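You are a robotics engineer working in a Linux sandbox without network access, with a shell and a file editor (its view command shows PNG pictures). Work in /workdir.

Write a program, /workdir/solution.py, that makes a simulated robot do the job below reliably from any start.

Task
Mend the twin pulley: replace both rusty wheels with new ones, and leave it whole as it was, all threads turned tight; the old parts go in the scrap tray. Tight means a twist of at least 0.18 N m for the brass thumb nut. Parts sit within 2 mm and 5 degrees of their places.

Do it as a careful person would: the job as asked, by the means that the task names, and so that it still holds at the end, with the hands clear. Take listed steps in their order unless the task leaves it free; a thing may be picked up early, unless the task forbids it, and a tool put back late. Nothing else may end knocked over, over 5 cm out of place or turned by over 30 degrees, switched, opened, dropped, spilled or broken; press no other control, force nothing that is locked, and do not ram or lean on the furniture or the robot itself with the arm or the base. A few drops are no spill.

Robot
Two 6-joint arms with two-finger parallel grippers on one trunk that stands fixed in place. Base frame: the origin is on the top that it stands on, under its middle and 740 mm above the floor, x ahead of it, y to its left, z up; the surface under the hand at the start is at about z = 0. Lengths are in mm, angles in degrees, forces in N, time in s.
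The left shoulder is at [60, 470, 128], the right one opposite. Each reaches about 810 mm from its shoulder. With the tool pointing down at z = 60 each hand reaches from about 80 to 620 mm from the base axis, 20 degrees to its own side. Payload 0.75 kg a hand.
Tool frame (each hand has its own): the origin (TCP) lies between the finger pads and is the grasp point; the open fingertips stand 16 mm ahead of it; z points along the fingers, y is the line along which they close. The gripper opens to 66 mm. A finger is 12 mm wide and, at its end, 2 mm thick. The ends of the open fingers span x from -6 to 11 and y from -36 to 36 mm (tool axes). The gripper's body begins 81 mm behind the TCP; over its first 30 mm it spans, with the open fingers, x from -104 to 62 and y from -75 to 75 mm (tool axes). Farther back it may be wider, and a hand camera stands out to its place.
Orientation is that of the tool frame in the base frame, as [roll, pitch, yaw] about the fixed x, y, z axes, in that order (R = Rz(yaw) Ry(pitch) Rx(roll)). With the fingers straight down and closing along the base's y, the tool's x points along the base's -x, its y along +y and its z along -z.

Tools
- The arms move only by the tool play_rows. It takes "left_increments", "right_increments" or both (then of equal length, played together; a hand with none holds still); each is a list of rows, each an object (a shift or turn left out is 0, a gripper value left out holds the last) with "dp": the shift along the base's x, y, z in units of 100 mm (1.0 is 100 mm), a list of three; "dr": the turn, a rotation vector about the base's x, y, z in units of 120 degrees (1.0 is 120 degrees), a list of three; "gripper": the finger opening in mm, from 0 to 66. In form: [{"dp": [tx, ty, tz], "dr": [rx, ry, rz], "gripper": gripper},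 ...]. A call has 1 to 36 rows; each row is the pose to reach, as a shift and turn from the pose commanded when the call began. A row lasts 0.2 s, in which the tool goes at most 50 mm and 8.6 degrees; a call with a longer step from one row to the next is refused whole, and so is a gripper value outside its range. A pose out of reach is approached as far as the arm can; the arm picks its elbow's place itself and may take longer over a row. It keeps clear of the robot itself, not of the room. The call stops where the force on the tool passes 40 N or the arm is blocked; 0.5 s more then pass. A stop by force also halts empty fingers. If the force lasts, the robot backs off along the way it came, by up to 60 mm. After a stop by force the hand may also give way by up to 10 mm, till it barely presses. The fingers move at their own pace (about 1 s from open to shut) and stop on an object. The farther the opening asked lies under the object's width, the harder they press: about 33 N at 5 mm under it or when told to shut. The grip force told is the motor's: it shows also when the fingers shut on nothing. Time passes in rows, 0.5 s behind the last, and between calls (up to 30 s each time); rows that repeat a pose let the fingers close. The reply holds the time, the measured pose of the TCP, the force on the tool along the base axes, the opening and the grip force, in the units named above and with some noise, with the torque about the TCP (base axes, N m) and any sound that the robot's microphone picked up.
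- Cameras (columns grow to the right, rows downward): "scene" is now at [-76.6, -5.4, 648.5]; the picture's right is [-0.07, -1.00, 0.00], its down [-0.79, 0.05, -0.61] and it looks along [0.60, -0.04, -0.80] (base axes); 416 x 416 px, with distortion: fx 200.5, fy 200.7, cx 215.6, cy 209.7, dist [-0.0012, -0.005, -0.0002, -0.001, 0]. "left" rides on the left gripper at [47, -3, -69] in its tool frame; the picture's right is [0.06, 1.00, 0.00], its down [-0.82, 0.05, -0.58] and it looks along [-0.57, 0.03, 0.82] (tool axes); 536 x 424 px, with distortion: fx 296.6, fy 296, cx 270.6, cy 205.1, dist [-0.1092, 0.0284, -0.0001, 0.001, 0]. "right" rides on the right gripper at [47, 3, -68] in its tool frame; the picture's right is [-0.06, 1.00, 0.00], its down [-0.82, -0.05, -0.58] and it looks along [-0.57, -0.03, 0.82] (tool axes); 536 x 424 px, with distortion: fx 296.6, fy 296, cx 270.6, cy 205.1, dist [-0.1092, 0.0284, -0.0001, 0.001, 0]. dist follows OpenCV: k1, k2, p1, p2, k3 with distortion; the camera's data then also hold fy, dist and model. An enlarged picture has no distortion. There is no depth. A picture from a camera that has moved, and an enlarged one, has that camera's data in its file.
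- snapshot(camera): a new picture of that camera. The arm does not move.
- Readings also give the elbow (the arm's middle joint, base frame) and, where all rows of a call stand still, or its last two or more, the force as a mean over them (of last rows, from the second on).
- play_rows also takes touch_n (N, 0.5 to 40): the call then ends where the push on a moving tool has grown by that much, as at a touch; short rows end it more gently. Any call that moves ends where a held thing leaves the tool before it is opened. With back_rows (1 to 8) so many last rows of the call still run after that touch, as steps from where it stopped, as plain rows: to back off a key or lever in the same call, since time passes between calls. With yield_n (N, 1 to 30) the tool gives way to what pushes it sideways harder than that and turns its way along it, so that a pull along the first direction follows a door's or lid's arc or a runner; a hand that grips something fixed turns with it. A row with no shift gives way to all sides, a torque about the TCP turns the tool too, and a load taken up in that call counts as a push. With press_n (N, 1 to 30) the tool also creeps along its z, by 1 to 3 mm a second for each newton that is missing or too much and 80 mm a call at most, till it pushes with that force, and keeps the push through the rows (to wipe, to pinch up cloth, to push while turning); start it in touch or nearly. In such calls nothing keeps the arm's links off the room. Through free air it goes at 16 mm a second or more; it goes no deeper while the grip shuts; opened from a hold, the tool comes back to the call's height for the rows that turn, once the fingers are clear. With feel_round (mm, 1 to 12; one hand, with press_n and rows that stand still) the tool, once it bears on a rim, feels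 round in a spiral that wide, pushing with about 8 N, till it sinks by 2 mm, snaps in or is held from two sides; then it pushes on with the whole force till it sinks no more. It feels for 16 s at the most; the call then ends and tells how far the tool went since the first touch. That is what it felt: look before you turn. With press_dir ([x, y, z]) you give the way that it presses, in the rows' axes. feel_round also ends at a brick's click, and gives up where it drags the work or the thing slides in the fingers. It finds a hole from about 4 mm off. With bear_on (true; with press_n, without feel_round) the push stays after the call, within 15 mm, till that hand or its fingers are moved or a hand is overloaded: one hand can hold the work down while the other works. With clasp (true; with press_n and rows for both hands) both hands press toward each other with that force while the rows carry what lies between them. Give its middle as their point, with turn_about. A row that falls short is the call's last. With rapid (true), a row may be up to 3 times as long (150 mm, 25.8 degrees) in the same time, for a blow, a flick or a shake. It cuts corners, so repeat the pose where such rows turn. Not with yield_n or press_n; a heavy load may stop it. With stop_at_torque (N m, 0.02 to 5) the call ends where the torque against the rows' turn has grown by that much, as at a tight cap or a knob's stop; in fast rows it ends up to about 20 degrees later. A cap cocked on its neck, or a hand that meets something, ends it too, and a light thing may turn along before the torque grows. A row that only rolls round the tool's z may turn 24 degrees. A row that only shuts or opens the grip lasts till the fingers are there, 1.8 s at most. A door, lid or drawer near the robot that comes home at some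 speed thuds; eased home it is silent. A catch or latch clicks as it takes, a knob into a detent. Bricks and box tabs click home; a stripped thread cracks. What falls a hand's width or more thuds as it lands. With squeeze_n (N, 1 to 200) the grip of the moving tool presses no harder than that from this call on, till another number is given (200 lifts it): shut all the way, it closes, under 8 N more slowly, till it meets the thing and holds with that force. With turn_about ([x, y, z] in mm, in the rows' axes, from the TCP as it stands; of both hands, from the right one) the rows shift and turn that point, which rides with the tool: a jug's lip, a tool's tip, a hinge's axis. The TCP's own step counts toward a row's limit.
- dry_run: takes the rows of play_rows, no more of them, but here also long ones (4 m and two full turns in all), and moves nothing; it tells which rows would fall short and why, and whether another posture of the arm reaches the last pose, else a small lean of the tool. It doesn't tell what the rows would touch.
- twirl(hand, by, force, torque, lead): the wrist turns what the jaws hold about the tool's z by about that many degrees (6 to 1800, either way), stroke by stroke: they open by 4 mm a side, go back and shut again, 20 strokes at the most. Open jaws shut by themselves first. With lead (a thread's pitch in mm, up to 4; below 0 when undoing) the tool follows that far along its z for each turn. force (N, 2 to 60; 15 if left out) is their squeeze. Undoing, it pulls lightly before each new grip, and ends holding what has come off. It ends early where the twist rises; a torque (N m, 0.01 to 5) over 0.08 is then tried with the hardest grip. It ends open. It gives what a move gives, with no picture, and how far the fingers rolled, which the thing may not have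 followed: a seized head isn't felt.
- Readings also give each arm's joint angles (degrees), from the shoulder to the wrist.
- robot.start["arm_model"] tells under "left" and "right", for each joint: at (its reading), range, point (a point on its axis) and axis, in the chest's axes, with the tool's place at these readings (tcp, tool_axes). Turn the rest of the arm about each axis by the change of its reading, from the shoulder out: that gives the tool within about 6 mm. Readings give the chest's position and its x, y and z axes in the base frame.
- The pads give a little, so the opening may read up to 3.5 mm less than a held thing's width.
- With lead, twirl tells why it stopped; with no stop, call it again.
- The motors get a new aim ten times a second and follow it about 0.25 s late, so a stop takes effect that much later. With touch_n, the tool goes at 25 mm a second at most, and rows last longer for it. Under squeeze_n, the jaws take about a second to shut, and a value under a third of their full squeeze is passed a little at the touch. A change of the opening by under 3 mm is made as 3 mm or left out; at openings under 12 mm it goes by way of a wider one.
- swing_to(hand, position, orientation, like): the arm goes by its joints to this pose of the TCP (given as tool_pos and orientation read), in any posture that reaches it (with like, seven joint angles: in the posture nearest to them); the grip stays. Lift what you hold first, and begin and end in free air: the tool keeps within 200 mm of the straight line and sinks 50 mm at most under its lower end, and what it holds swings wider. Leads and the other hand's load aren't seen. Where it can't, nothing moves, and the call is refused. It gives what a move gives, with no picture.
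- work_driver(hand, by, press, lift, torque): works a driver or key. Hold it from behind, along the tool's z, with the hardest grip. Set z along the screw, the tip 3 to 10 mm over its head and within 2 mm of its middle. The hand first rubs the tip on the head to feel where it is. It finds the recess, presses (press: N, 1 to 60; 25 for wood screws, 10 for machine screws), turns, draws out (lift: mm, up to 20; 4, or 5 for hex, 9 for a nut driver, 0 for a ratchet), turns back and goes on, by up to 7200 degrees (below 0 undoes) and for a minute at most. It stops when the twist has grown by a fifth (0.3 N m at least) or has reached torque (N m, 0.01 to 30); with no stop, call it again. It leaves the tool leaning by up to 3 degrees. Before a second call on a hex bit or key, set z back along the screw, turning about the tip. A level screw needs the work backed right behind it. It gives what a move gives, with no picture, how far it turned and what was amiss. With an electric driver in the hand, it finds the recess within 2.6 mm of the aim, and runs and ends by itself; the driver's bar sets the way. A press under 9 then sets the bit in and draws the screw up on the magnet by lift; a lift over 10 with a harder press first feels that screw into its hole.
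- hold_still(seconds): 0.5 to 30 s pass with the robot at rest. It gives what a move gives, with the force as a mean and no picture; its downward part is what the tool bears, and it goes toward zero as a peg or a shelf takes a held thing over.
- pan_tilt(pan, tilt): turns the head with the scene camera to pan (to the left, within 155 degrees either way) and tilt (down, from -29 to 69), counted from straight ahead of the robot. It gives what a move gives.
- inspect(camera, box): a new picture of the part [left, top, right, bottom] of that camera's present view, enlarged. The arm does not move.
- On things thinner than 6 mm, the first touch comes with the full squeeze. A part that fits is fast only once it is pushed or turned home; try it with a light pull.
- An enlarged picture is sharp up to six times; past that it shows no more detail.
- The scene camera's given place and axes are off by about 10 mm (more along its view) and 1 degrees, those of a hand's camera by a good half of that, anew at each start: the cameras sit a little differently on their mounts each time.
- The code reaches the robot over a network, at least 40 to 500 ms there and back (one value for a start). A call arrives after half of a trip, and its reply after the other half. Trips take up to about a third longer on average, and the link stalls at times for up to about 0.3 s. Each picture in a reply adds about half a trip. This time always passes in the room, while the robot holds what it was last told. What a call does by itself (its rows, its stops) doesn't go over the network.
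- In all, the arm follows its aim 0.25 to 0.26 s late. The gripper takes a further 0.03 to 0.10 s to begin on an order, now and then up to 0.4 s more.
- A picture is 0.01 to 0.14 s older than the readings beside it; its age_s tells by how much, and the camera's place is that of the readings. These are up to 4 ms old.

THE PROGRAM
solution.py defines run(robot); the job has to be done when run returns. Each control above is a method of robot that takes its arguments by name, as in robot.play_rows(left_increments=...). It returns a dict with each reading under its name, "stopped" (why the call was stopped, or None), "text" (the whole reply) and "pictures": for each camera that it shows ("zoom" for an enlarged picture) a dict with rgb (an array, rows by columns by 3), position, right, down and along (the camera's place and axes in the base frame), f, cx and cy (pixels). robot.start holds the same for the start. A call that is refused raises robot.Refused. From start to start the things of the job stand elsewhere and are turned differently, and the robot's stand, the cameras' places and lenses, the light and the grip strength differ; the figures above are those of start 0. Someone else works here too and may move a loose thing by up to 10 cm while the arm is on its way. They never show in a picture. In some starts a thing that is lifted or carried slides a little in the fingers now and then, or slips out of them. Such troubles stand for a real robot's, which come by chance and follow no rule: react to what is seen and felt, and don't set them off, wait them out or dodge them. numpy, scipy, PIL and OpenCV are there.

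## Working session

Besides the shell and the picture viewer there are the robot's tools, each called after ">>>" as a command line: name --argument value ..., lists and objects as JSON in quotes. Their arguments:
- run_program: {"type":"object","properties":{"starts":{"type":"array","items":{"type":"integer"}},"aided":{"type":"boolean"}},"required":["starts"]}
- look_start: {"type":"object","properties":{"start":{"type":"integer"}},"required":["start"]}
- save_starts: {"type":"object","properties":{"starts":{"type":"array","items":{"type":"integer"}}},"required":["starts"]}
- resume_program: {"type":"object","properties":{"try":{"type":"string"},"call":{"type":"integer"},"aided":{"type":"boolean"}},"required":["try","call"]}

Start 0 reads:
t: 0.0
left_tool_pos: [350.4, 44.5, 233.9]
left_orientation: [178.8, -0.8, 179.6]
left_force: [-0.3, 0.2, -0.8]
left_ft_torque: [0.0, 0.0, -0.02]
left_grip_width: 66.0
left_gripper_force: 0.1
left_joint angles: [55.7, 42.9, 0.0, 22.2, 0.0, 116.3, 55.2]
left_elbow: [200.1, 264.9, 307.0]
right_tool_pos: [310.2, -281.2, 328.6]
right_orientation: [-179.3, -0.8, -179.9]
right_force: [0.1, 0.2, -0.3]
right_ft_torque: [0.02, 0.04, -0.06]
right_grip_width: 66.0
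right_gripper_force: 0.0
right_joint angles: [37.1, -5.0, 0.0, 76.3, -0.1, 109.8, 36.8]
right_elbow: [86.0, -450.2, 431.9]
chest position: [-0.1, 0.1, 128.2]
chest axes: [[1.0, -0.0002, 0.0], [0.0002, 1.0, 0.0], [0.0, 0.0, 1.0]]
head pan, tilt: [-3.7, 52.8]
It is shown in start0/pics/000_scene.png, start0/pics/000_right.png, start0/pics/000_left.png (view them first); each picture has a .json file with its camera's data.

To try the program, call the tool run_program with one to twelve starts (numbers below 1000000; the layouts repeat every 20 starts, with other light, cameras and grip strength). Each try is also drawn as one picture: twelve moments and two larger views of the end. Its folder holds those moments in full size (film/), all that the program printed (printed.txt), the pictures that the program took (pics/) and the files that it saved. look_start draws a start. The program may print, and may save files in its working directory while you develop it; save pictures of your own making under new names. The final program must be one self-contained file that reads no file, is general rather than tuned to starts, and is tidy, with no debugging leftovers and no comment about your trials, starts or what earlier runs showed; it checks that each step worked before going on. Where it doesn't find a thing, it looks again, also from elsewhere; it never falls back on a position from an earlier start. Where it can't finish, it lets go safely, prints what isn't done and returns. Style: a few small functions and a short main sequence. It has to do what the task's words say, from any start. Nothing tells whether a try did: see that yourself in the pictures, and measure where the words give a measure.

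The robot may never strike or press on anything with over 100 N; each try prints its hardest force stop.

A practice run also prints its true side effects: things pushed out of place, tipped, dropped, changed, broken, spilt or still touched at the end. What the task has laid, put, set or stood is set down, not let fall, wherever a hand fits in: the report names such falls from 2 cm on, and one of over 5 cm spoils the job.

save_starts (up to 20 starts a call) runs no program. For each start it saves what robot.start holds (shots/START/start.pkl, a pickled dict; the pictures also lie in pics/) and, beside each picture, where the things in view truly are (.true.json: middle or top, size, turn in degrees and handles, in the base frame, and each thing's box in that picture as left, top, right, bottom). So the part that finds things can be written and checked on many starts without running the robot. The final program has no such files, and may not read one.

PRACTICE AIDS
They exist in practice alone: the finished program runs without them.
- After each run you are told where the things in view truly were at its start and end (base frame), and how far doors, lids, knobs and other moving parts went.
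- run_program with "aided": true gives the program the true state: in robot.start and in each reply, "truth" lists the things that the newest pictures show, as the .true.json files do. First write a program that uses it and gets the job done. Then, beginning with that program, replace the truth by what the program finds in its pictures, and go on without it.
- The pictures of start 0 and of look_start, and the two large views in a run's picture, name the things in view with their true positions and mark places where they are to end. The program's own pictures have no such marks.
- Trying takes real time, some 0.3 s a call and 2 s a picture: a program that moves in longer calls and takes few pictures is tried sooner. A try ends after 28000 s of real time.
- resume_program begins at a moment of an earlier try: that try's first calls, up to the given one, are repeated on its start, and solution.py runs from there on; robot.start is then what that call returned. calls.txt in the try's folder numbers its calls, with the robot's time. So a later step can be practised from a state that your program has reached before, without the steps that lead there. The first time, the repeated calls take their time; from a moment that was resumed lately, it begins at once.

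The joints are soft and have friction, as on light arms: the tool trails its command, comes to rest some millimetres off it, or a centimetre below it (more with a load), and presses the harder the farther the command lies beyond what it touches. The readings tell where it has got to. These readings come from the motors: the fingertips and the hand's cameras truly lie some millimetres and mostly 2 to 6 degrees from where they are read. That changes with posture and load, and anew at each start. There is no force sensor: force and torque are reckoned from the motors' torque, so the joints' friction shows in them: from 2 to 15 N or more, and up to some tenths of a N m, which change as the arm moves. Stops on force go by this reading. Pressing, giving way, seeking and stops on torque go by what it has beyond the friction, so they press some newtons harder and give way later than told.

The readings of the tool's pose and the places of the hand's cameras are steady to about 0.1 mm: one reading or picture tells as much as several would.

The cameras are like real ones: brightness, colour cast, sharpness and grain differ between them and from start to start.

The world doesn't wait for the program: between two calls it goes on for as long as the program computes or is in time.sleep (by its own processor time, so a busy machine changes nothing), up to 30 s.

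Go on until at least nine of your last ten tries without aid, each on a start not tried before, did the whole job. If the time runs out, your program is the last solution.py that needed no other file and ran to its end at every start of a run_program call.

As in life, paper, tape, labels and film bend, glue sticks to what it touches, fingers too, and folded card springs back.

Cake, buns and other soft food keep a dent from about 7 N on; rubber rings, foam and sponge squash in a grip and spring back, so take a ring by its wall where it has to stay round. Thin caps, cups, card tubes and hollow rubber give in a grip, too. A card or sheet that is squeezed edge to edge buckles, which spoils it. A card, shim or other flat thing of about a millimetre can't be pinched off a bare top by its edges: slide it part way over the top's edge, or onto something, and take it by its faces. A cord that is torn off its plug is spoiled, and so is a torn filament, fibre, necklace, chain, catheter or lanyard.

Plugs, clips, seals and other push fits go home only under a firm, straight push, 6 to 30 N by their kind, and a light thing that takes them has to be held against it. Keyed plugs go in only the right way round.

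```bash
cd /workdir; ls -laR . | head -50; cat start0/pics/*.json; nproc; free -g; python3 --version
```

```text
.:
total 16
drwxr-xr-x  4 agent agent 4096 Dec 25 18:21 .
drwxr-xr-x 22 root  root  4096 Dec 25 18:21 ..
drwxr-xr-x  2 agent agent 4096 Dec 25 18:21 pics
drwxr-xr-x  3 agent agent 4096 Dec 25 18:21 start0

./pics:
total 8
drwxr-xr-x 2 agent agent 4096 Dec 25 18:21 .
drwxr-xr-x 4 agent agent 4096 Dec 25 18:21 ..

./start0:
total 12
drwxr-xr-x 3 agent agent 4096 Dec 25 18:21 .
drwxr-xr-x 4 agent agent 4096 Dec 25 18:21 ..
drwxr-xr-x 2 agent agent 4096 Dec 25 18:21 pics

./start0/pics:
total 844
drwxr-xr-x 2 agent agent   4096 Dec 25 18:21 .
drwxr-xr-x 3 agent agent   4096 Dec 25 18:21 ..
-rw-r--r-- 1 agent agent    270 Jan  1  1970 000_left.json
-rw-r--r-- 1 agent agent 256160 Jan  1  1970 000_left.png
-rw-r--r-- 1 agent agent    275 Jan  1  1970 000_right.json
-rw-r--r-- 1 agent agent 335095 Jan  1  1970 000_right.png
-rw-r--r-- 1 agent agent    274 Jan  1  1970 000_scene.json
-rw-r--r-- 1 agent agent 246126 Jan  1  1970 000_scene.png
{"position": [304.0, 40.6, 303.6], "right": [-0.0521, 0.9984, 0.0215], "down": [0.8252, 0.0309, 0.564], "along": [0.5624, 0.047, -0.8255], "f": 296.6, "cx": 270.6, "cy": 205.1, "fy": 296.0, "dist": [-0.1092, 0.0284, -0.0001, 0.001, 0], "model": "radial", "age_s": 0.113}{"position": [264.0, -277.3, 398.3], "right": [0.0577, 0.9983, -0.0134], "down": [0.8252, -0.0401, 0.5635], "along": [0.5619, -0.0436, -0.826], "f": 296.6, "cx": 270.6, "cy": 205.1, "fy": 296.0, "dist": [-0.1092, 0.0284, -0.0001, 0.001, 0], "model": "radial", "age_s": 0.082}{"position": [-76.6, -5.4, 648.5], "right": [-0.0651, -0.9979, 0.0], "down": [-0.7944, 0.0518, -0.6051], "along": [0.6039, -0.0394, -0.7961], "f": 200.5, "cx": 215.6, "cy": 209.7, "fy": 200.7, "dist":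 [-0.0012, -0.005, -0.0002, -0.001, 0], "model": "radial", "age_s": 0.086}2
               total        used        free      shared  buff/cache   available
Mem:               3           0           3           0           0           3
Swap:              0           0           0
Python 3.13.15
```

View /workdir/start0/pics/000_scene.png

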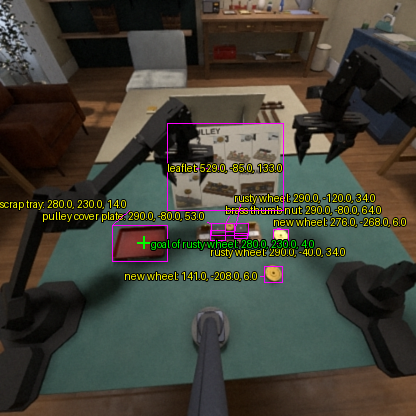

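View /workdir/start0/pics/000_right.png

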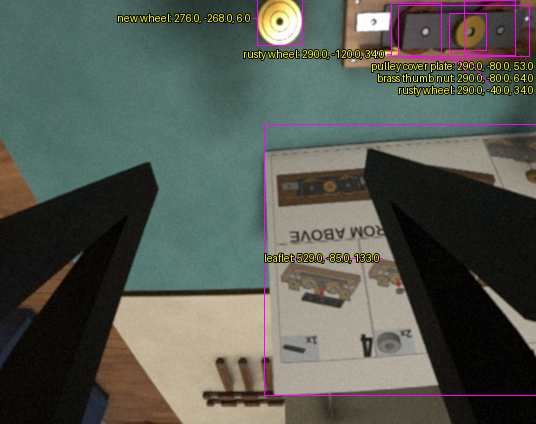

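View /workdir/start0/pics/000_left.png

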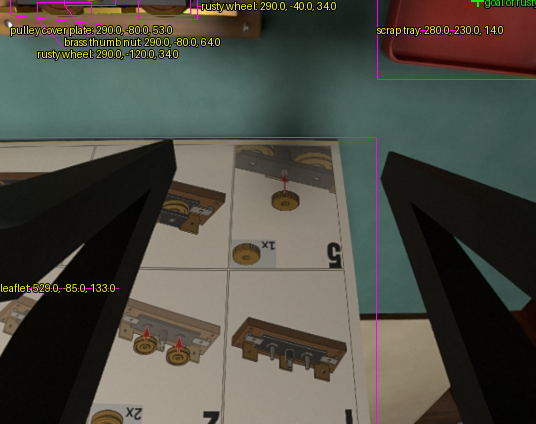

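>>> save_starts --starts '[0,1,2,3,4,5,6,7,8,9,10,11,12,13,14,15,16,17,18,19]'

```text
shots/0: start.pkl, pics/000_scene.true.json, pics/000_right.true.json, pics/000_left.true.json
shots/1: start.pkl, pics/000_scene.true.json, pics/000_right.true.json, pics/000_left.true.json
shots/2: start.pkl, pics/000_scene.true.json, pics/000_right.true.json, pics/000_left.true.json
shots/3: start.pkl, pics/000_scene.true.json, pics/000_right.true.json, pics/000_left.true.json
shots/4: start.pkl, pics/000_scene.true.json, pics/000_right.true.json, pics/000_left.true.json
shots/5: start.pkl, pics/000_scene.true.json, pics/000_right.true.json, pics/000_left.true.json
shots/6: start.pkl, pics/000_scene.true.json, pics/000_right.true.json, pics/000_left.true.json
shots/7: start.pkl, pics/000_scene.true.json, pics/000_right.true.json, pics/000_left.true.json
shots/8: start.pkl, pics/000_scene.true.json, pics/000_right.true.json, pics/000_left.true.json
shots/9: start.pkl, pics/000_scene.true.json, pics/000_right.true.json, pics/000_left.true.json
shots/10: start.pkl, pics/000_scene.true.json, pics/000_right.true.json, pics/000_left.true.json
shots/11: start.pkl, pics/000_scene.true.json, pics/000_right.true.json, pics/000_left.true.json
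shots/12: start.pkl, pics/000_scene.true.json, pics/000_right.true.json, pics/000_left.true.json
shots/13: start.pkl, pics/000_scene.true.json, pics/000_right.true.json, pics/000_left.true.json
shots/14: start.pkl, pics/000_scene.true.json, pics/000_right.true.json, pics/000_left.true.json
shots/15: start.pkl, pics/000_scene.true.json, pics/000_right.true.json, pics/000_left.true.json
shots/16: start.pkl, pics/000_scene.true.json, pics/000_right.true.json, pics/000_left.true.json
shots/17: start.pkl, pics/000_scene.true.json, pics/000_right.true.json, pics/000_left.true.json
shots/18: start.pkl, pics/000_scene.true.json, pics/000_right.true.json, pics/000_left.true.json
shots/19: start.pkl, pics/000_scene.true.json, pics/000_right.true.json, pics/000_left.true.json
```

```bash
cd /workdir; ls -R shots/0; cat shots/0/pics/000_scene.true.json; echo; python3 -c "
import pickle
s=pickle.load(open('shots/0/start.pkl','rb'))
for k,v in s.items():
    if k=='pictures':
        for c,p in v.items(): print(c,{a:(b if a!='rgb' else b.shape) for a,b in p.items()})
    else: print(k,repr(v))
"
```

```text
shots/0:
pics
start.pkl

shots/0/pics:
000_left.json
000_left.png
000_left.true.json
000_right.json
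000_right.png
000_right.true.json
000_scene.json
000_scene.png
000_scene.true.json
{"time_s": 0.0, "things": [{"name": "new wheel", "centre": [276.0, -268.0, 6.0], "size": [50.0, 50.0, 12.0], "yaw": -166.0, "tilt": 0, "foot_top_z": [0.0, 12.0], "box": [273, 229, 288, 243]}, {"name": "new wheel", "centre": [141.0, -208.0, 6.0], "size": [50.0, 50.0, 12.0], "yaw": -126.0, "tilt": 0, "foot_top_z": [0.0, 12.0], "box": [264, 266, 282, 282]}, {"name": "pulley cover plate", "centre": [290.0, -80.0, 53.0], "size": [124.0, 33.0, 8.0], "yaw": -90.0, "tilt": 0, "foot_top_z": [49.0, 57.0], "box": [211, 223, 248, 235]}, {"name": "brass thumb nut", "centre": [290.0, -80.0, 64.0], "size": [30.0, 30.0, 14.0], "yaw": -90.0, "tilt": 0, "foot_top_z": [57.0, 71.0], "box": [225, 223, 234, 231]}, {"name": "rusty wheel", "centre": [290.0, -40.0, 34.0], "size": [50.0, 50.0, 12.0], "yaw": -90.0, "tilt": 0, "foot_top_z": [28.0, 40.0], "box": [210, 230, 225, 240]}, {"name": "rusty wheel", "centre": [290.0, -120.0, 34.0], "size": [50.0, 50.0, 12.0], "yaw": -90.0, "tilt": 0, "foot_top_z": [28.0, 40.0], "box": [234, 233, 247, 238]}, {"name": "scrap tray", "top": [280.0, 230.0, 4.0], "size": [160.0, 110.0], "yaw": -90.0}, {"name": "leaflet", "centre": [529.0, -85.0, 133.0], "size": [420.0, 193.0, 265.0], "yaw": -88.0, "tilt": 0, "foot_top_z": [0.0, 265.0], "box": [167, 123, 283, 210]}, {"name": "scrap tray", "centre": [280.0, 230.0, 14.0], "size": [170.0, 120.0, 28.0], "yaw": -90.0, "tilt": 0, "foot_top_z": [0.0, 28.0], "box": [112, 225, 167, 261]}]}
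stopped None
text 't: 0.0\nleft_tool_pos: [350.4, 44.5, 233.9]\nleft_orientation: [178.8, -0.8, 179.6]\nleft_force: [-0.3, 0.2, -0.8]\nleft_ft_torque: [0.0, 0.0, -0.02]\nleft_grip_width: 66.0\nleft_gripper_force: 0.1\nleft_joint angles: [55.7, 42.9, 0.0, 22.2, 0.0, 116.3, 55.2]\nleft_elbow: [200.1, 264.9, 307.0]\nright_tool_pos: [310.2, -281.2, 328.6]\nright_orientation: [-179.3, -0.8, -179.9]\nright_force: [0.1, 0.2, -0.3]\nright_ft_torque: [0.02, 0.04, -0.06]\nright_grip_width: 66.0\nright_gripper_force: 0.0\nright_joint angles: [37.1, -5.0, 0.0, 76.3, -0.1, 109.8, 36.8]\nright_elbow: [86.0, -450.2, 431.9]\nchest position: [-0.1, 0.1, 128.2]\nchest axes: [[1.0, -0.0002, 0.0], [0.0002, 1.0, 0.0], [0.0, 0.0, 1.0]]\nhead pan, tilt: [-3.7, 52.8]'
t 0.0
left_tool_pos [350.4, 44.5, 233.9]
left_orientation [178.8, -0.8, 179.6]
left_force [-0.3, 0.2, -0.8]
left_ft_torque [0.0, 0.0, -0.02]
left_grip_width 66.0
left_gripper_force 0.1
left_joint angles [55.7, 42.9, 0.0, 22.2, 0.0, 116.3, 55.2]
left_elbow [200.1, 264.9, 307.0]
right_tool_pos [310.2, -281.2, 328.6]
right_orientation [-179.3, -0.8, -179.9]
right_force [0.1, 0.2, -0.3]
right_ft_torque [0.02, 0.04, -0.06]
right_grip_width 66.0
right_gripper_force 0.0
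right_joint angles [37.1, -5.0, 0.0, 76.3, -0.1, 109.8, 36.8]
right_elbow [86.0, -450.2, 431.9]
chest position [-0.1, 0.1, 128.2]
chest axes [[1.0, -0.0002, 0.0], [0.0002, 1.0, 0.0], [0.0, 0.0, 1.0]]
head pan, tilt [-3.7, 52.8]
scene {'position': array([-76.6,  -5.4, 648.5]), 'right': array([-0.0651, -0.9979,  0.    ]), 'down': array([-0.7944,  0.0518, -0.6051]), 'along': array([ 0.6039, -0.0394, -0.7961]), 'f': 200.5, 'cx': 215.6, 'cy': 209.7, 'fy': 200.7, 'dist': array([-0.0012, -0.005 , -0.0002, -0.001 ,  0.    ]), 'model': 'radial', 'age_s': 0.086, 'rgb': (416, 416, 3)}
right {'position': array([ 264. , -277.3,  398.3]), 'right': array([ 0.0577,  0.9983, -0.0134]), 'down': array([ 0.8252, -0.0401,  0.5635]), 'along': array([ 0.5619, -0.0436, -0.826 ]), 'f': 296.6, 'cx': 270.6, 'cy': 205.1, 'fy': 296.0, 'dist': array([-1.092e-01,  2.840e-02, -1.000e-04,  1.000e-03,  0.000e+00]), 'model': 'radial', 'age_s': 0.082, 'rgb': (424, 536, 3)}
left {'position': array([304. ,  40.6, 303.6]), 'right': array([-0.0521,  0.9984,  0.0215]), 'down': array([0.8252, 0.0309, 0.564 ]), 'along': array([ 0.5624,  0.047 , -0.8255]), 'f': 296.6, 'cx': 270.6, 'cy': 205.1, 'fy': 296.0, 'dist': array([-1.092e-01,  2.840e-02, -1.000e-04,  1.000e-03,  0.000e+00]), 'model': 'radial', 'age_s': 0.113, 'rgb': (424, 536, 3)}
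arm_model {'left': {'at': [55.68, 42.88, 0.0, 22.24, 0.02, 116.3, 55.24], 'range': [[-175.0, 175.0], [-104.0, 70.0], [0.0, 0.0], [2.0, 178.0], [-175.0, 175.0], [-105.0, 126.0], [-175.0, 175.0]], 'point': [[60.0, 470.0, -48.0], [60.0, 470.0, 0.0], [60.0, 470.0, 0.0], [199.7, 265.4, 179.3], [302.0, 115.5, 263.5], [353.2, 40.6, 305.5], [351.7, 42.7, 200.8]], 'axis': [[0.0, 0.0, -1.0], [0.8259, 0.5638, 0.0], [0.0, 0.0, 0.0], [0.8259, 0.5638, 0.0], [-0.5115, 0.7493, -0.4206], [0.826, 0.5637, -0.0004], [0.0144, -0.0204, 0.9997]], 'slides': [False, False, False, False, False, False, False], 'tcp': [350.4, 44.6, 105.8], 'tool_axes': [[-0.9999, 0.007, 0.0138], [0.0073, 0.9998, 0.0203], [-0.0136, 0.0204, -0.9997]]}, 'right': {'at': [37.08, -5.02, 0.0, 76.32, -0.11, 109.81, 36.85], 'range': [[-175.0, 175.0], [-104.0, 70.0], [0.0, 0.0], [2.0, 178.0], [-175.0, 175.0], [-105.0, 126.0], [-175.0, 175.0]], 'point': [[60.0, -470.0, -48.0], [60.0, -470.0, 0.0], [60.0, -470.0, 0.0], [86.4, -450.1, 304.1], [237.5, -335.8, 368.2], [313.1, -278.7, 400.3], [311.6, -280.1, 295.5]], 'axis': [[0.0, 0.0, 1.0], [-0.6029, 0.7978, 0.0], [0.0, 0.0, 0.0], [-0.6029, 0.7978, 0.0], [0.7557, 0.5711, 0.3206], [-0.6025, 0.7981, -0.0018], [-0.0144, -0.0131, -0.9998]], 'slides': [False, False, False, False, False, False, False], 'tcp': [310.3, -281.3, 200.6], 'tool_axes': [[-0.9999, -0.0026, 0.0137], [-0.0028, 0.9999, -0.0131], [-0.0136, -0.0131, -0.9998]]}}
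```

```bash
cd /workdir; python3 -c "
import json
for i in range(20):
    t=json.load(open(f'shots/{i}/pics/000_scene.true.json'))
    print(i)
    tt=t if isinstance(t,list) else t.get('things',t)
    for x in tt: print('   ',x)
" | cut -c1-220 | head -120
```

```text
0
    {'name': 'new wheel', 'centre': [276.0, -268.0, 6.0], 'size': [50.0, 50.0, 12.0], 'yaw': -166.0, 'tilt': 0, 'foot_top_z': [0.0, 12.0], 'box': [273, 229, 288, 243]}
    {'name': 'new wheel', 'centre': [141.0, -208.0, 6.0], 'size': [50.0, 50.0, 12.0], 'yaw': -126.0, 'tilt': 0, 'foot_top_z': [0.0, 12.0], 'box': [264, 266, 282, 282]}
    {'name': 'pulley cover plate', 'centre': [290.0, -80.0, 53.0], 'size': [124.0, 33.0, 8.0], 'yaw': -90.0, 'tilt': 0, 'foot_top_z': [49.0, 57.0], 'box': [211, 223, 248, 235]}
    {'name': 'brass thumb nut', 'centre': [290.0, -80.0, 64.0], 'size': [30.0, 30.0, 14.0], 'yaw': -90.0, 'tilt': 0, 'foot_top_z': [57.0, 71.0], 'box': [225, 223, 234, 231]}
    {'name': 'rusty wheel', 'centre': [290.0, -40.0, 34.0], 'size': [50.0, 50.0, 12.0], 'yaw': -90.0, 'tilt': 0, 'foot_top_z': [28.0, 40.0], 'box': [210, 230, 225, 240]}
    {'name': 'rusty wheel', 'centre': [290.0, -120.0, 34.0], 'size': [50.0, 50.0, 12.0], 'yaw': -90.0, 'tilt': 0, 'foot_top_z': [28.0, 40.0], 'box': [234, 233, 247, 238]}
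    {'name': 'scrap tray', 'top': [280.0, 230.0, 4.0], 'size': [160.0, 110.0], 'yaw': -90.0}
    {'name': 'leaflet', 'centre': [529.0, -85.0, 133.0], 'size': [420.0, 193.0, 265.0], 'yaw': -88.0, 'tilt': 0, 'foot_top_z': [0.0, 265.0], 'box': [167, 123, 283, 210]}
    {'name': 'scrap tray', 'centre': [280.0, 230.0, 14.0], 'size': [170.0, 120.0, 28.0], 'yaw': -90.0, 'tilt': 0, 'foot_top_z': [0.0, 28.0], 'box': [112, 225, 167, 261]}
1
    {'name': 'new wheel', 'centre': [301.0, -316.0, 6.0], 'size': [50.0, 50.0, 12.0], 'yaw': 97.0, 'tilt': 0, 'foot_top_z': [0.0, 12.0], 'box': [293, 190, 307, 202]}
    {'name': 'new wheel', 'centre': [221.0, -216.0, 6.0], 'size': [50.0, 50.0, 12.0], 'yaw': 111.0, 'tilt': 0, 'foot_top_z': [0.0, 12.0], 'box': [270, 206, 284, 218]}
    {'name': 'pulley cover plate', 'centre': [290.0, 20.0, 53.0], 'size': [124.0, 33.0, 8.0], 'yaw': -90.0, 'tilt': 0, 'foot_top_z': [49.0, 57.0], 'box': [202, 183, 234, 193]}
    {'name': 'brass thumb nut', 'centre': [290.0, 20.0, 64.0], 'size': [30.0, 30.0, 14.0], 'yaw': -90.0, 'tilt': 0, 'foot_top_z': [57.0, 71.0], 'box': [214, 183, 222, 190]}
    {'name': 'rusty wheel', 'centre': [290.0, 60.0, 34.0], 'size': [50.0, 50.0, 12.0], 'yaw': -90.0, 'tilt': 0, 'foot_top_z': [28.0, 40.0], 'box': [202, 191, 214, 197]}
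    {'name': 'rusty wheel', 'centre': [290.0, -20.0, 34.0], 'size': [50.0, 50.0, 12.0], 'yaw': -90.0, 'tilt': 0, 'foot_top_z': [28.0, 40.0], 'box': [222, 192, 234, 197]}
    {'name': 'scrap tray', 'top': [280.0, 330.0, 4.0], 'size': [160.0, 110.0], 'yaw': -90.0}
    {'name': 'leaflet', 'centre': [569.0, -46.0, 133.0], 'size': [420.0, 193.0, 265.0], 'yaw': -91.0, 'tilt': 0, 'foot_top_z': [0.0, 265.0], 'box': [187, 78, 291, 163]}
    {'name': 'scrap tray', 'centre': [280.0, 330.0, 14.0], 'size': [170.0, 120.0, 28.0], 'yaw': -90.0, 'tilt': 0, 'foot_top_z': [0.0, 28.0], 'box': [117, 178, 166, 207]}
2
    {'name': 'new wheel', 'centre': [295.0, -340.0, 6.0], 'size': [50.0, 50.0, 12.0], 'yaw': -172.0, 'tilt': 0, 'foot_top_z': [0.0, 12.0], 'box': [315, 195, 332, 210]}
    {'name': 'new wheel', 'centre': [226.0, -261.0, 6.0], 'size': [50.0, 50.0, 12.0], 'yaw': 148.0, 'tilt': 0, 'foot_top_z': [0.0, 12.0], 'box': [293, 213, 311, 229]}
    {'name': 'pulley cover plate', 'centre': [240.0, -30.0, 53.0], 'size': [124.0, 33.0, 8.0], 'yaw': -90.0, 'tilt': 0, 'foot_top_z': [49.0, 57.0], 'box': [206, 200, 249, 213]}
    {'name': 'brass thumb nut', 'centre': [240.0, -30.0, 64.0], 'size': [30.0, 30.0, 14.0], 'yaw': -90.0, 'tilt': 0, 'foot_top_z': [57.0, 71.0], 'box': [223, 200, 233, 210]}
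    {'name': 'rusty wheel', 'centre': [240.0, 10.0, 34.0], 'size': [50.0, 50.0, 12.0], 'yaw': -90.0, 'tilt': 0, 'foot_top_z': [28.0, 40.0], 'box': [206, 205, 222, 217]}
    {'name': 'rusty wheel', 'centre': [240.0, -70.0, 34.0], 'size': [50.0, 50.0, 12.0], 'yaw': -90.0, 'tilt': 0, 'foot_top_z': [28.0, 40.0], 'box': [232, 212, 248, 219]}
    {'name': 'scrap tray', 'top': [230.0, 280.0, 4.0], 'size': [160.0, 110.0], 'yaw': -90.0}
    {'name': 'leaflet', 'centre': [515.0, -62.0, 133.0], 'size': [420.0, 193.0, 265.0], 'yaw': -74.0, 'tilt': 0, 'foot_top_z': [0.0, 265.0], 'box': [167, 59, 309, 180]}
    {'name': 'scrap tray', 'centre': [230.0, 280.0, 14.0], 'size': [170.0, 120.0, 28.0], 'yaw': -90.0, 'tilt': 0, 'foot_top_z': [0.0, 28.0], 'box': [93, 193, 157, 232]}
3
    {'name': 'new wheel', 'centre': [137.0, -105.0, 6.0], 'size': [50.0, 50.0, 12.0], 'yaw': 121.0, 'tilt': 0, 'foot_top_z': [0.0, 12.0], 'box': [246, 223, 261, 237]}
    {'name': 'new wheel', 'centre': [261.0, -276.0, 6.0], 'size': [50.0, 50.0, 12.0], 'yaw': -115.0, 'tilt': 0, 'foot_top_z': [0.0, 12.0], 'box': [291, 192, 306, 205]}
    {'name': 'pulley cover plate', 'centre': [240.0, -80.0, 53.0], 'size': [124.0, 33.0, 8.0], 'yaw': -90.0, 'tilt': 0, 'foot_top_z': [49.0, 57.0], 'box': [228, 191, 265, 201]}
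    {'name': 'brass thumb nut', 'centre': [240.0, -80.0, 64.0], 'size': [30.0, 30.0, 14.0], 'yaw': -90.0, 'tilt': 0, 'foot_top_z': [57.0, 71.0], 'box': [242, 190, 252, 199]}
    {'name': 'rusty wheel', 'centre': [240.0, -40.0, 34.0], 'size': [50.0, 50.0, 12.0], 'yaw': -90.0, 'tilt': 0, 'foot_top_z': [28.0, 40.0], 'box': [228, 195, 241, 205]}
    {'name': 'rusty wheel', 'centre': [240.0, -120.0, 34.0], 'size': [50.0, 50.0, 12.0], 'yaw': -90.0, 'tilt': 0, 'foot_top_z': [28.0, 40.0], 'box': [251, 201, 265, 206]}
    {'name': 'scrap tray', 'top': [230.0, 230.0, 4.0], 'size': [160.0, 110.0], 'yaw': -90.0}
    {'name': 'leaflet', 'centre': [502.0, -30.0, 133.0], 'size': [420.0, 193.0, 265.0], 'yaw': -95.0, 'tilt': 0, 'foot_top_z': [0.0, 265.0], 'box': [172, 71, 306, 170]}
    {'name': 'scrap tray', 'centre': [230.0, 230.0, 14.0], 'size': [170.0, 120.0, 28.0], 'yaw': -90.0, 'tilt': 0, 'foot_top_z': [0.0, 28.0], 'box': [132, 186, 185, 218]}
4
    {'name': 'new wheel', 'centre': [405.0, -347.0, 6.0], 'size': [50.0, 50.0, 12.0], 'yaw': -100.0, 'tilt': 0, 'foot_top_z': [0.0, 12.0], 'box': [293, 204, 306, 214]}
    {'name': 'new wheel', 'centre': [141.0, -304.0, 6.0], 'size': [50.0, 50.0, 12.0], 'yaw': 153.0, 'tilt': 0, 'foot_top_z': [0.0, 12.0], 'box': [298, 263, 314, 278]}
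    {'name': 'pulley cover plate', 'centre': [340.0, -30.0, 53.0], 'size': [124.0, 33.0, 8.0], 'yaw': -90.0, 'tilt': 0, 'foot_top_z': [49.0, 57.0], 'box': [209, 210, 242, 218]}
    {'name': 'brass thumb nut', 'centre': [340.0, -30.0, 64.0], 'size': [30.0, 30.0, 14.0], 'yaw': -90.0, 'tilt': 0, 'foot_top_z': [57.0, 71.0], 'box': [222, 208, 229, 216]}
    {'name': 'rusty wheel', 'centre': [340.0, 10.0, 34.0], 'size': [50.0, 50.0, 12.0], 'yaw': -90.0, 'tilt': 0, 'foot_top_z': [28.0, 40.0], 'box': [209, 214, 221, 223]}
    {'name': 'rusty wheel', 'centre': [340.0, -70.0, 34.0], 'size': [50.0, 50.0, 12.0], 'yaw': -90.0, 'tilt': 0, 'foot_top_z': [28.0, 40.0], 'box': [229, 218, 242, 223]}
    {'name': 'scrap tray', 'top': [330.0, 280.0, 4.0], 'size': [160.0, 110.0], 'yaw': -90.0}
    {'name': 'scrap tray', 'centre': [330.0, 280.0, 14.0], 'size': [170.0, 120.0, 28.0], 'yaw': -90.0, 'tilt': 0, 'foot_top_z': [0.0, 28.0], 'box': [121, 206, 170, 235]}
    {'name': 'leaflet', 'centre': [592.0, -55.0, 133.0], 'size': [420.0, 193.0, 265.0], 'yaw': -107.0, 'tilt': 0, 'foot_top_z': [0.0, 265.0], 'box': [183, 114, 292, 203]}
5
    {'name': 'new wheel', 'centre': [189.0, -32.0, 6.0], 'size': [50.0, 50.0, 12.0], 'yaw': 54.0, 'tilt': 0, 'foot_top_z': [0.0, 12.0], 'box': [226, 223, 241, 237]}
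    {'name': 'new wheel', 'centre': [295.0, -272.0, 6.0], 'size': [50.0, 50.0, 12.0], 'yaw': -42.0, 'tilt': 0, 'foot_top_z': [0.0, 12.0], 'box': [294, 201, 309, 215]}
    {'name': 'pulley cover plate', 'centre': [290.0, 20.0, 53.0], 'size': [124.0, 33.0, 8.0], 'yaw': -90.0, 'tilt': 0, 'foot_top_z': [49.0, 57.0], 'box': [203, 191, 239, 202]}
    {'name': 'brass thumb nut', 'centre': [290.0, 20.0, 64.0], 'size': [30.0, 30.0, 14.0], 'yaw': -90.0, 'tilt': 0, 'foot_top_z': [57.0, 71.0], 'box': [216, 190, 225, 199]}
    {'name': 'rusty wheel', 'centre': [290.0, 60.0, 34.0], 'size': [50.0, 50.0, 12.0], 'yaw': -90.0, 'tilt': 0, 'foot_top_z': [28.0, 40.0], 'box': [203, 200, 216, 205]}
    {'name': 'rusty wheel', 'centre': [290.0, -20.0, 34.0], 'size': [50.0, 50.0, 12.0], 'yaw': -90.0, 'tilt': 0, 'foot_top_z': [28.0, 40.0], 'box': [225, 199, 240, 207]}
    {'name': 'scrap tray', 'top': [280.0, 330.0, 4.0], 'size': [160.0, 110.0], 'yaw': -90.0}
    {'name': 'leaflet', 'centre': [541.0, 55.0, 133.0], 'size': [420.0, 193.0, 265.0], 'yaw': -83.0, 'tilt': 0, 'foot_top_z': [0.0, 265.0], 'box': [157, 82, 278, 172]}
    {'name': 'scrap tray', 'centre': [280.0, 330.0, 14.0], 'size': [170.0, 120.0, 28.0], 'yaw': -90.0, 'tilt': 0, 'foot_top_z': [0.0, 28.0], 'box': [110, 182, 163, 216]}
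6
    {'name': 'new wheel', 'centre': [363.0, -149.0, 6.0], 'size': [50.0, 50.0, 12.0], 'yaw': -42.0, 'tilt': 0, 'foot_top_z': [0.0, 12.0], 'box': [278, 182, 294, 195]}
    {'name': 'new wheel', 'centre': [154.0, 27.0, 6.0], 'size': [50.0, 50.0, 12.0], 'yaw': 163.0, 'tilt': 0, 'foot_top_z': [0.0, 12.0], 'box': [216, 226, 232, 243]}
    {'name': 'pulley cover plate', 'centre': [340.0, 70.0, 53.0], 'size': [124.0, 33.0, 8.0], 'yaw': -90.0, 'tilt': 0, 'foot_top_z': [49.0, 57.0], 'box': [202, 166, 242, 182]}
    {'name': 'brass thumb nut', 'centre': [340.0, 70.0, 64.0], 'size': [30.0, 30.0, 14.0], 'yaw': -90.0, 'tilt': 0, 'foot_top_z': [57.0, 71.0], 'box': [217, 167, 227, 177]}
    {'name': 'rusty wheel', 'centre': [340.0, 110.0, 34.0], 'size': [50.0, 50.0, 12.0], 'yaw': -90.0, 'tilt': 0, 'foot_top_z': [28.0, 40.0], 'box': [203, 176, 217, 182]}
    {'name': 'rusty wheel', 'centre': [340.0, 30.0, 34.0], 'size': [50.0, 50.0, 12.0], 'yaw': -90.0, 'tilt': 0, 'foot_top_z': [28.0, 40.0], 'box': [226, 178, 241, 187]}
    {'name': 'scrap tray', 'top': [330.0, 380.0, 4.0], 'size': [160.0, 110.0], 'yaw': -90.0}
    {'name': 'leaflet', 'centre': [535.0, -43.0, 133.0], 'size': [420.0, 193.0, 265.0], 'yaw': -89.0, 'tilt': 0, 'foot_top_z': [0.0, 265.0], 'box': [201, 60, 354, 176]}
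    {'name': 'scrap tray', 'centre': [330.0, 380.0, 14.0], 'size': [170.0, 120.0, 28.0], 'yaw': -90.0, 'tilt': 0, 'foot_top_z': [0.0, 28.0], 'box': [104, 150, 163, 188]}
7
    {'name': 'new wheel', 'centre': [260.0, -345.0, 6.0], 'size': [50.0, 50.0, 12.0], 'yaw': 161.0, 'tilt': 0, 'foot_top_z': [0.0, 12.0], 'box': [307, 196, 323, 210]}
    {'name': 'new wheel', 'centre': [252.0, -155.0, 6.0], 'size': [50.0, 50.0, 12.0], 'yaw': -140.0, 'tilt': 0, 'foot_top_z': [0.0, 12.0], 'box': [254, 197, 268, 211]}
    {'name': 'pulley cover plate', 'centre': [290.0, 20.0, 53.0], 'size': [124.0, 33.0, 8.0], 'yaw': -90.0, 'tilt': 0, 'foot_top_z': [49.0, 57.0], 'box': [193, 182, 230, 192]}
    {'name': 'brass thumb nut', 'centre': [290.0, 20.0, 64.0], 'size': [30.0, 30.0, 14.0], 'yaw': -90.0, 'tilt': 0, 'foot_top_z': [57.0, 71.0], 'box': [207, 180, 216, 189]}
    {'name': 'rusty wheel', 'centre': [290.0, 60.0, 34.0], 'size': [50.0, 50.0, 12.0], 'yaw': -90.0, 'tilt': 0, 'foot_top_z': [28.0, 40.0], 'box': [193, 191, 207, 196]}
    {'name': 'rusty wheel', 'centre': [290.0, -20.0, 34.0], 'size': [50.0, 50.0, 12.0], 'yaw': -90.0, 'tilt': 0, 'foot_top_z': [28.0, 40.0], 'box': [216, 192, 230, 197]}
    {'name': 'scrap tray', 'top': [280.0, 330.0, 4.0], 'size': [160.0, 110.0], 'yaw': -90.0}
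    {'name': 'leaflet', 'centre': [484.0, 54.0, 133.0], 'size': [420.0, 193.0, 265.0], 'yaw': -90.0, 'tilt': 0, 'foot_top_z': [0.0, 265.0], 'box': [131, 77, 271, 173]}
    {'name': 'scrap tray', 'centre': [280.0, 330.0, 14.0], 'size': [170.0, 120.0, 28.0], 'yaw': -90.0, 'tilt': 0, 'foot_top_z': [0.0, 28.0], 'box': [94, 177, 151, 210]}
8
    {'name': 'new wheel', 'centre': [127.0, -79.0, 6.0], 'size': [50.0, 50.0, 12.0], 'yaw': -118.0, 'tilt': 0, 'foot_top_z': [0.0, 12.0], 'box': [234, 251, 250, 267]}
    {'name': 'new wheel', 'centre': [205.0, -298.0, 6.0], 'size': [50.0, 50.0, 12.0], 'yaw': -138.0, 'tilt': 0, 'foot_top_z': [0.0, 12.0], 'box': [295, 228, 312, 243]}
    {'name': 'pulley cover plate', 'centre': [240.0, -80.0, 53.0], 'size': [124.0, 33.0, 8.0], 'yaw': -90.0, 'tilt': 0, 'foot_top_z': [49.0, 57.0], 'box': [222, 216, 260, 226]}
    {'name': 'brass thumb nut', 'centre': [240.0, -80.0, 64.0], 'size': [30.0, 30.0, 14.0], 'yaw': -90.0, 'tilt': 0, 'foot_top_z': [57.0, 71.0], 'box': [236, 214, 246, 223]}
    {'name': 'rusty wheel', 'centre': [240.0, -40.0, 34.0], 'size': [50.0, 50.0, 12.0], 'yaw': -90.0, 'tilt': 0, 'foot_top_z': [28.0, 40.0], 'box': [221, 220, 235, 231]}
    {'name': 'rusty wheel', 'centre': [240.0, -120.0, 34.0], 'size': [50.0, 50.0, 12.0], 'yaw': -90.0, 'tilt': 0, 'foot_top_z': [28.0, 40.0], 'box': [245, 225, 259, 230]}
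    {'name': 'scrap tray', 'top': [230.0, 230.0, 4.0], 'size': [160.0, 110.0], 'yaw': -90.0}
    {'name': 'leaflet', 'centre': [531.0, -79.0, 133.0], 'size': [420.0, 193.0, 265.0], 'yaw': -102.0, 'tilt': 0, 'foot_top_z': [0.0, 265.0], 'box': [179, 95, 306, 192]}
    {'name': 'scrap tray', 'centre': [230.0, 230.0, 14.0], 'size': [170.0, 120.0, 28.0], 'yaw': -90.0, 'tilt': 0, 'foot_top_z': [0.0, 28.0], 'box': [118, 212, 175, 248]}
9
    {'name': 'new wheel', 'centre': [328.0, -219.0, 6.0], 'size': [50.0, 50.0, 12.0], 'yaw': 74.0, 'tilt': 0, 'foot_top_z': [0.0, 12.0], 'box': [256, 188, 269, 200]}
    {'name': 'new wheel', 'centre': [260.0, -307.0, 6.0], 'size': [50.0, 50.0, 12.0], 'yaw': 51.0, 'tilt': 0, 'foot_top_z': [0.0, 12.0], 'box': [282, 201, 296, 214]}
    {'name': 'pulley cover plate', 'centre': [340.0, -30.0, 53.0], 'size': [124.0, 33.0, 8.0], 'yaw': -90.0, 'tilt': 0, 'foot_top_z': [49.0, 57.0], 'box': [197, 182, 231, 193]}
    {'name': 'brass thumb nut', 'centre': [340.0, -30.0, 64.0], 'size': [30.0, 30.0, 14.0], 'yaw': -90.0, 'tilt': 0, 'foot_top_z': [57.0, 71.0], 'box': [210, 181, 218, 189]}
    {'name': 'rusty wheel', 'centre': [340.0, 10.0, 34.0], 'size': [50.0, 50.0, 12.0], 'yaw': -90.0, 'tilt': 0, 'foot_top_z': [28.0, 40.0], 'box': [197, 192, 210, 198]}
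    {'name': 'rusty wheel', 'centre': [340.0, -70.0, 34.0], 'size': [50.0, 50.0, 12.0], 'yaw': -90.0, 'tilt': 0, 'foot_top_z': [28.0, 40.0], 'box': [218, 191, 231, 196]}
    {'name': 'scrap tray', 'top': [330.0, 280.0, 4.0], 'size': [160.0, 110.0], 'yaw': -90.0}
    {'name': 'scrap tray', 'centre': [330.0, 280.0, 14.0], 'size': [170.0, 120.0, 28.0], 'yaw': -90.0, 'tilt': 0, 'foot_top_z': [0.0, 28.0], 'box': [106, 185, 157, 217]}
    {'name': 'leaflet', 'centre': [601.0, -37.0, 133.0], 'size': [420.0, 193.0, 265.0], 'yaw': -100.0, 'tilt': 0, 'foot_top_z': [0.0, 265.0], 'box': [160, 78, 271, 167]}
10
    {'name': 'new wheel', 'centre': [142.0, -340.0, 6.0], 'size': [50.0, 50.0, 12.0], 'yaw': -57.0, 'tilt': 0, 'foot_top_z': [0.0, 12.0], 'box': [301, 208, 317, 223]}
    {'name': 'new wheel', 'centre': [247.0, -269.0, 6.0], 'size': [50.0, 50.0, 12.0], 'yaw': 62.0, 'tilt': 0, 'foot_top_z': [0.0, 12.0], 'box': [276, 183, 290, 197]}
    {'name': 'pulley cover plate', 'centre': [190.0, -80.0, 53.0], 'size': [124.0, 33.0, 8.0], 'yaw': -90.0, 'tilt': 0, 'foot_top_z': [49.0, 57.0], 'box': [215, 194, 253, 206]}
    {'name': 'brass thumb nut', 'centre': [190.0, -80.0, 64.0], 'size': [30.0, 30.0, 14.0], 'yaw': -90.0, 'tilt': 0, 'foot_top_z': [57.0, 71.0], 'box': [229, 194, 239, 203]}
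    {'name': 'rusty wheel', 'centre': [190.0, -40.0, 34.0], 'size': [50.0, 50.0, 12.0], 'yaw': -90.0, 'tilt': 0, 'foot_top_z': [28.0, 40.0], 'box': [215, 200, 228, 211]}
    {'name': 'rusty wheel', 'centre': [190.0, -120.0, 34.0], 'size': [50.0, 50.0, 12.0], 'yaw': -90.0, 'tilt': 0, 'foot_top_z': [28.0, 40.0], 'box': [239, 205, 252, 210]}
    {'name': 'scrap tray', 'top': [180.0, 230.0, 4.0], 'size': [160.0, 110.0], 'yaw': -90.0}
    {'name': 'leaflet', 'centre': [430.0, -180.0, 133.0], 'size': [420.0, 193.0, 265.0], 'yaw': -89.0, 'tilt': 0, 'foot_top_z': [0.0, 265.0], 'box': [193, 75, 328, 175]}
    {'name': 'scrap tray', 'centre': [180.0, 230.0, 14.0], 'size': [170.0, 120.0, 28.0], 'yaw': -90.0, 'tilt': 0, 'foot_top_z': [0.0, 28.0], 'box': [115, 193, 170, 229]}
11
    {'name': 'new wheel', 'centre': [303.0, -362.0, 6.0], 'size': [50.0, 50.0, 12.0], 'yaw': -44.0, 'tilt': 0, 'foot_top_z': [0.0, 12.0], 'box': [271, 209, 283, 221]}
    {'name': 'new wheel', 'centre': [302.0, -506.0, 6.0], 'size': [50.0, 50.0, 12.0], 'yaw': 41.0, 'tilt': 0, 'foot_top_z': [0.0, 12.0], 'box': [303, 204, 317, 216]}
    {'name': 'pulley cover plate', 'centre': [240.0, -80.0, 53.0], 'size': [124.0, 33.0, 8.0], 'yaw': -90.0, 'tilt': 0, 'foot_top_z': [49.0, 57.0], 'box': [192, 228, 229, 242]}
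    {'name': 'brass thumb nut', 'centre': [240.0, -80.0, 64.0], 'size': [30.0, 30.0, 14.0], 'yaw': -90.0, 'tilt': 0, 'foot_top_z': [57.0, 71.0], 'box': [207, 229, 216, 237]}
    {'name': 'rusty wheel', 'centre': [240.0, -40.0, 34.0], 'size': [50.0, 50.0, 12.0], 'yaw': -90.0, 'tilt': 0, 'foot_top_z': [28.0, 40.0], 'box': [192, 238, 207, 247]}
    {'name': 'rusty wheel', 'centre': [240.0, -120.0, 34.0], 'size': [50.0, 50.0, 12.0], 'yaw': -90.0, 'tilt': 0, 'foot_top_z': [28.0, 40.0], 'box': [216, 236, 229, 242]}
    {'name': 'scrap tray', 'top': [230.0, 230.0, 4.0], 'size': [160.0, 110.0], 'yaw': -90.0}
    {'name': 'scrap tray', 'centre': [230.0, 230.0, 14.0], 'size': [170.0, 120.0, 28.0], 'yaw': -90.0, 'tilt': 0, 'foot_top_z': [0.0, 28.0], 'box': [92, 237, 149, 281]}
    {'name': 'leaflet', 'centre': [442.0, 49.0, 133.0], 'size': [420.0, 193.0, 265.0], 'yaw': -92.0, 'tilt': 0, 'foot_top_z': [0.0, 265.0], 'box': [90, 136, 226, 231]}Exception ignored on flushing sys.stdout:
BrokenPipeError: [Errno 32] Broken pipe
```

```bash
cd /workdir; mkdir -p dev; python3 -c "
import json,pickle
for i in range(20):
    t=json.load(open(f'shots/{i}/pics/000_scene.true.json'))['things']
    s=pickle.load(open(f'shots/{i}/start.pkl','rb'))
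    d={}
    for x in t:
        if 'centre' in x: d.setdefault(x['name'],[]).append((x['centre'][0],x['centre'][1],x['yaw']))
    print(i,'plate',d.get('pulley cover plate'),'new',[a[:2] for a in d.get('new wheel',[])],'tray',d.get('scrap tray'),'leaf',d.get('leaflet'),[k for k in d if k not in ('pulley cover plate','new wheel','scrap tray','leaflet','rusty wheel','brass thumb nut')])
    print('     L',s['left_tool_pos'],'R',s['right_tool_pos'],s['head pan, tilt'],s['pictures']['scene']['position'],s['pictures']['scene']['f'],s['chest position'],s['arm_model']['left']['point'][1], s['pictures']['left']['f'], s['pictures']['left']['rgb'].shape)
"
python3 -c "
from PIL import Image
ims=[Image.open(f'/workdir/shots/{i}/pics/000_scene.png') for i in range(20)]
print([im.size for im in ims])
W=Image.new('RGB',(416*4,416*3))
for k in range(2):
    W=Image.new('RGB',(416*4,416*3))
    for i,im in enumerate(ims[k*12:k*12+12]): W.paste(im,((i%4)*416,(i//4)*416))
    W.save(f'/workdir/dev/scenes{k}.png')
"
```

```text
0 plate [(290.0, -80.0, -90.0)] new [(276.0, -268.0), (141.0, -208.0)] tray [(280.0, 230.0, -90.0)] leaf [(529.0, -85.0, -88.0)] []
     L [350.4, 44.5, 233.9] R [310.2, -281.2, 328.6] [-3.7, 52.8] [-76.6  -5.4 648.5] 200.5 [-0.1, 0.1, 128.2] [60.0, 470.0, 0.0] 296.6 (424, 536, 3)
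1 plate [(290.0, 20.0, -90.0)] new [(301.0, -316.0), (221.0, -216.0)] tray [(280.0, 330.0, -90.0)] leaf [(569.0, -46.0, -91.0)] []
     L [274.4, 90.2, 273.5] R [321.8, -143.6, 235.3] [3.1, 63.6] [-91.1   3.8 633.9] 178.1 [-0.0, -0.0, 128.2] [60.0, 470.0, 0.0] 296.6 (424, 536, 3)
2 plate [(240.0, -30.0, -90.0)] new [(295.0, -340.0), (226.0, -261.0)] tray [(230.0, 280.0, -90.0)] leaf [(515.0, -62.0, -74.0)] []
     L [348.1, 60.0, 234.2] R [330.3, -256.1, 236.9] [2.1, 61.5] [-88.    2.6 636.6] 225.1 [0.0, 0.1, 127.9] [60.0, 470.0, 0.0] 296.6 (424, 536, 3)
3 plate [(240.0, -80.0, -90.0)] new [(137.0, -105.0), (261.0, -276.0)] tray [(230.0, 230.0, -90.0)] leaf [(502.0, -30.0, -95.0)] []
     L [287.3, 17.9, 233.9] R [311.5, -279.6, 297.7] [3.2, 65.6] [-93.8   3.8 631.7] 194.3 [0.1, 0.0, 128.0] [60.0, 470.0, 0.0] 296.6 (424, 536, 3)
4 plate [(340.0, -30.0, -90.0)] new [(405.0, -347.0), (141.0, -304.0)] tray [(330.0, 280.0, -90.0)] leaf [(592.0, -55.0, -107.0)] []
     L [284.6, 50.5, 281.6] R [320.0, -269.2, 276.7] [1.1, 53.2] [-77.    1.6 647.8] 187.8 [0.0, -0.1, 128.0] [60.0, 470.0, 0.0] 296.6 (424, 536, 3)
5 plate [(290.0, 20.0, -90.0)] new [(189.0, -32.0), (295.0, -272.0)] tray [(280.0, 330.0, -90.0)] leaf [(541.0, 55.0, -83.0)] []
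     L [316.5, 156.8, 236.1] R [264.9, -115.2, 287.4] [5.3, 61.4] [-88.1   6.8 636.7] 198.3 [0.0, 0.2, 128.1] [60.0, 470.0, 0.0] 296.6 (424, 536, 3)
6 plate [(340.0, 70.0, -90.0)] new [(363.0, -149.0), (154.0, 27.0)] tray [(330.0, 380.0, -90.0)] leaf [(535.0, -43.0, -89.0)] []
     L [285.1, 210.8, 283.8] R [286.5, -22.2, 234.1] [12.3, 62.4] [-90.7  15.1 635.5] 216.6 [0.1, 0.0, 128.0] [60.0, 470.0, 0.0] 296.6 (424, 536, 3)
7 plate [(290.0, 20.0, -90.0)] new [(260.0, -345.0), (252.0, -155.0)] tray [(280.0, 330.0, -90.0)] leaf [(484.0, 54.0, -90.0)] []
     L [271.1, 100.8, 280.6] R [323.4, -139.5, 235.5] [1.1, 62.8] [-89.8   1.4 634.9] 202.1 [-0.0, -0.1, 128.0] [60.0, 470.0, 0.0] 296.6 (424, 536, 3)
8 plate [(240.0, -80.0, -90.0)] new [(127.0, -79.0), (205.0, -298.0)] tray [(230.0, 230.0, -90.0)] leaf [(531.0, -79.0, -102.0)] []
     L [348.0, 55.0, 234.1] R [354.2, -268.1, 236.9] [-0.1, 57.9] [-8.290e+01 -2.000e-01  6.413e+02] 200.6 [0.1, -0.0, 128.1] [60.0, 470.0, 0.0] 296.6 (424, 536, 3)
9 plate [(340.0, -30.0, -90.0)] new [(328.0, -219.0), (260.0, -307.0)] tray [(330.0, 280.0, -90.0)] leaf [(601.0, -37.0, -100.0)] []
     L [279.3, 72.4, 267.1] R [304.9, -177.4, 235.8] [-4.5, 60.0] [-86.1  -5.8 638.5] 190.6 [0.1, -0.1, 128.0] [60.0, 470.0, 0.0] 296.6 (424, 536, 3)
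10 plate [(190.0, -80.0, -90.0)] new [(142.0, -340.0), (247.0, -269.0)] tray [(180.0, 230.0, -90.0)] leaf [(430.0, -180.0, -89.0)] []
     L [394.3, 469.6, 202.1] R [283.5, -308.6, 351.8] [-2.9, 66.6] [-95.4  -3.3 630.5] 194.0 [-0.0, -0.1, 127.8] [60.0, 470.0, 0.0] 296.6 (424, 536, 3)
11 plate [(240.0, -80.0, -90.0)] new [(303.0, -362.0), (302.0, -506.0)] tray [(230.0, 230.0, -90.0)] leaf [(442.0, 49.0, -92.0)] []
     L [395.0, 469.4, 229.7] R [327.5, -338.6, 237.3] [-10.8, 54.1] [-79.5 -15.3 646.6] 197.3 [-0.0, -0.0, 127.9] [60.0, 470.0, 0.0] 296.6 (424, 536, 3)
12 plate [(340.0, 20.0, -90.0)] new [(101.0, -112.0), (273.0, -162.0)] tray [(330.0, 330.0, -90.0)] leaf [(601.0, 4.0, -87.0)] []
     L [310.6, 169.3, 236.1] R [275.0, -83.6, 265.8] [13.3, 59.8] [-87.6  17.2 638.7] 176.5 [0.0, -0.1, 127.9] [60.0, 470.0, 0.0] 296.6 (424, 536, 3)
13 plate [(240.0, -30.0, -90.0)] new [(273.0, -211.0), (102.0, -84.0)] tray [(230.0, 280.0, -90.0)] leaf [(492.0, -27.0, -101.0)] []
     L [327.4, 132.1, 235.3] R [316.9, -155.5, 277.1] [10.5, 58.8] [-85.4  13.8 640.1] 211.5 [-0.1, -0.1, 127.9] [60.0, 470.0, 0.0] 296.6 (424, 536, 3)
14 plate [(290.0, -30.0, -90.0)] new [(427.0, -78.0), (357.0, -310.0)] tray [(280.0, 280.0, -90.0)] leaf [(600.0, 42.0, -84.0)] []
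     L [345.1, 72.0, 234.0] R [309.5, -171.1, 262.1] [2.4, 54.4] [-78.5   3.5 646.1] 198.5 [-0.1, 0.1, 128.0] [60.0, 470.0, 0.0] 296.6 (424, 536, 3)
15 plate [(290.0, 20.0, -90.0)] new [(185.0, -152.0), (152.0, 28.0)] tray [(280.0, 330.0, -90.0)] leaf [(543.0, -63.0, -88.0)] []
     L [342.7, 239.9, 259.5] R [345.9, -63.5, 234.0] [7.0, 58.6] [-84.4   9.2 640.3] 175.6 [0.0, -0.0, 128.0] [60.0, 470.0, 0.0] 296.6 (424, 536, 3)
16 plate [(140.0, -80.0, -90.0)] new [(237.0, -496.0), (127.0, -296.0)] tray [(130.0, 230.0, -90.0)] leaf [(374.0, -108.0, -89.0)] []
     L [394.3, 471.5, 201.9] R [301.5, -367.6, 346.8] [-11.2, 64.9] [-94.1 -13.  632.4] 192.9 [0.1, 0.0, 127.8] [60.0, 470.0, 0.0] 296.6 (424, 536, 3)
17 plate [(240.0, -30.0, -90.0)] new [(329.0, -7.0), (310.0, -233.0)] tray [(230.0, 280.0, -90.0)] leaf [(501.0, -109.0, -95.0)] []
     L [326.0, 135.5, 235.3] R [306.4, -176.4, 265.5] [-0.3, 56.0] [-8.050e+01 -4.000e-01  6.438e+02] 175.5 [0.1, 0.0, 127.9] [60.0, 470.0, 0.0] 296.6 (424, 536, 3)
18 plate [(290.0, 20.0, -90.0)] new [(142.0, -44.0), (223.0, -271.0)] tray [(280.0, 330.0, -90.0)] leaf [(505.0, -70.0, -107.0)] []
     L [311.0, 169.7, 282.3] R [337.7, -97.3, 234.8] [5.4, 64.9] [-93.    6.4 632.5] 187.8 [0.1, -0.0, 128.0] [60.0, 470.0, 0.0] 296.6 (424, 536, 3)
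19 plate [(190.0, -80.0, -90.0)] new [(158.0, -272.0), (-7.0, -232.0)] tray [(180.0, 230.0, -90.0)] leaf [(444.0, -127.0, -92.0)] []
     L [396.5, 468.0, 293.9] R [342.8, -373.1, 301.9] [-3.0, 68.8] [-97.8  -3.4 625.5] 203.3 [-0.0, -0.2, 128.0] [60.0, 470.0, 0.0] 296.6 (424, 536, 3)
[(416, 416), (416, 416), (416, 416), (416, 416), (416, 416), (416, 416), (416, 416), (416, 416), (416, 416), (416, 416), (416, 416), (416, 416), (416, 416), (416, 416), (416, 416), (416, 416), (416, 416), (416, 416), (416, 416), (416, 416)]
```

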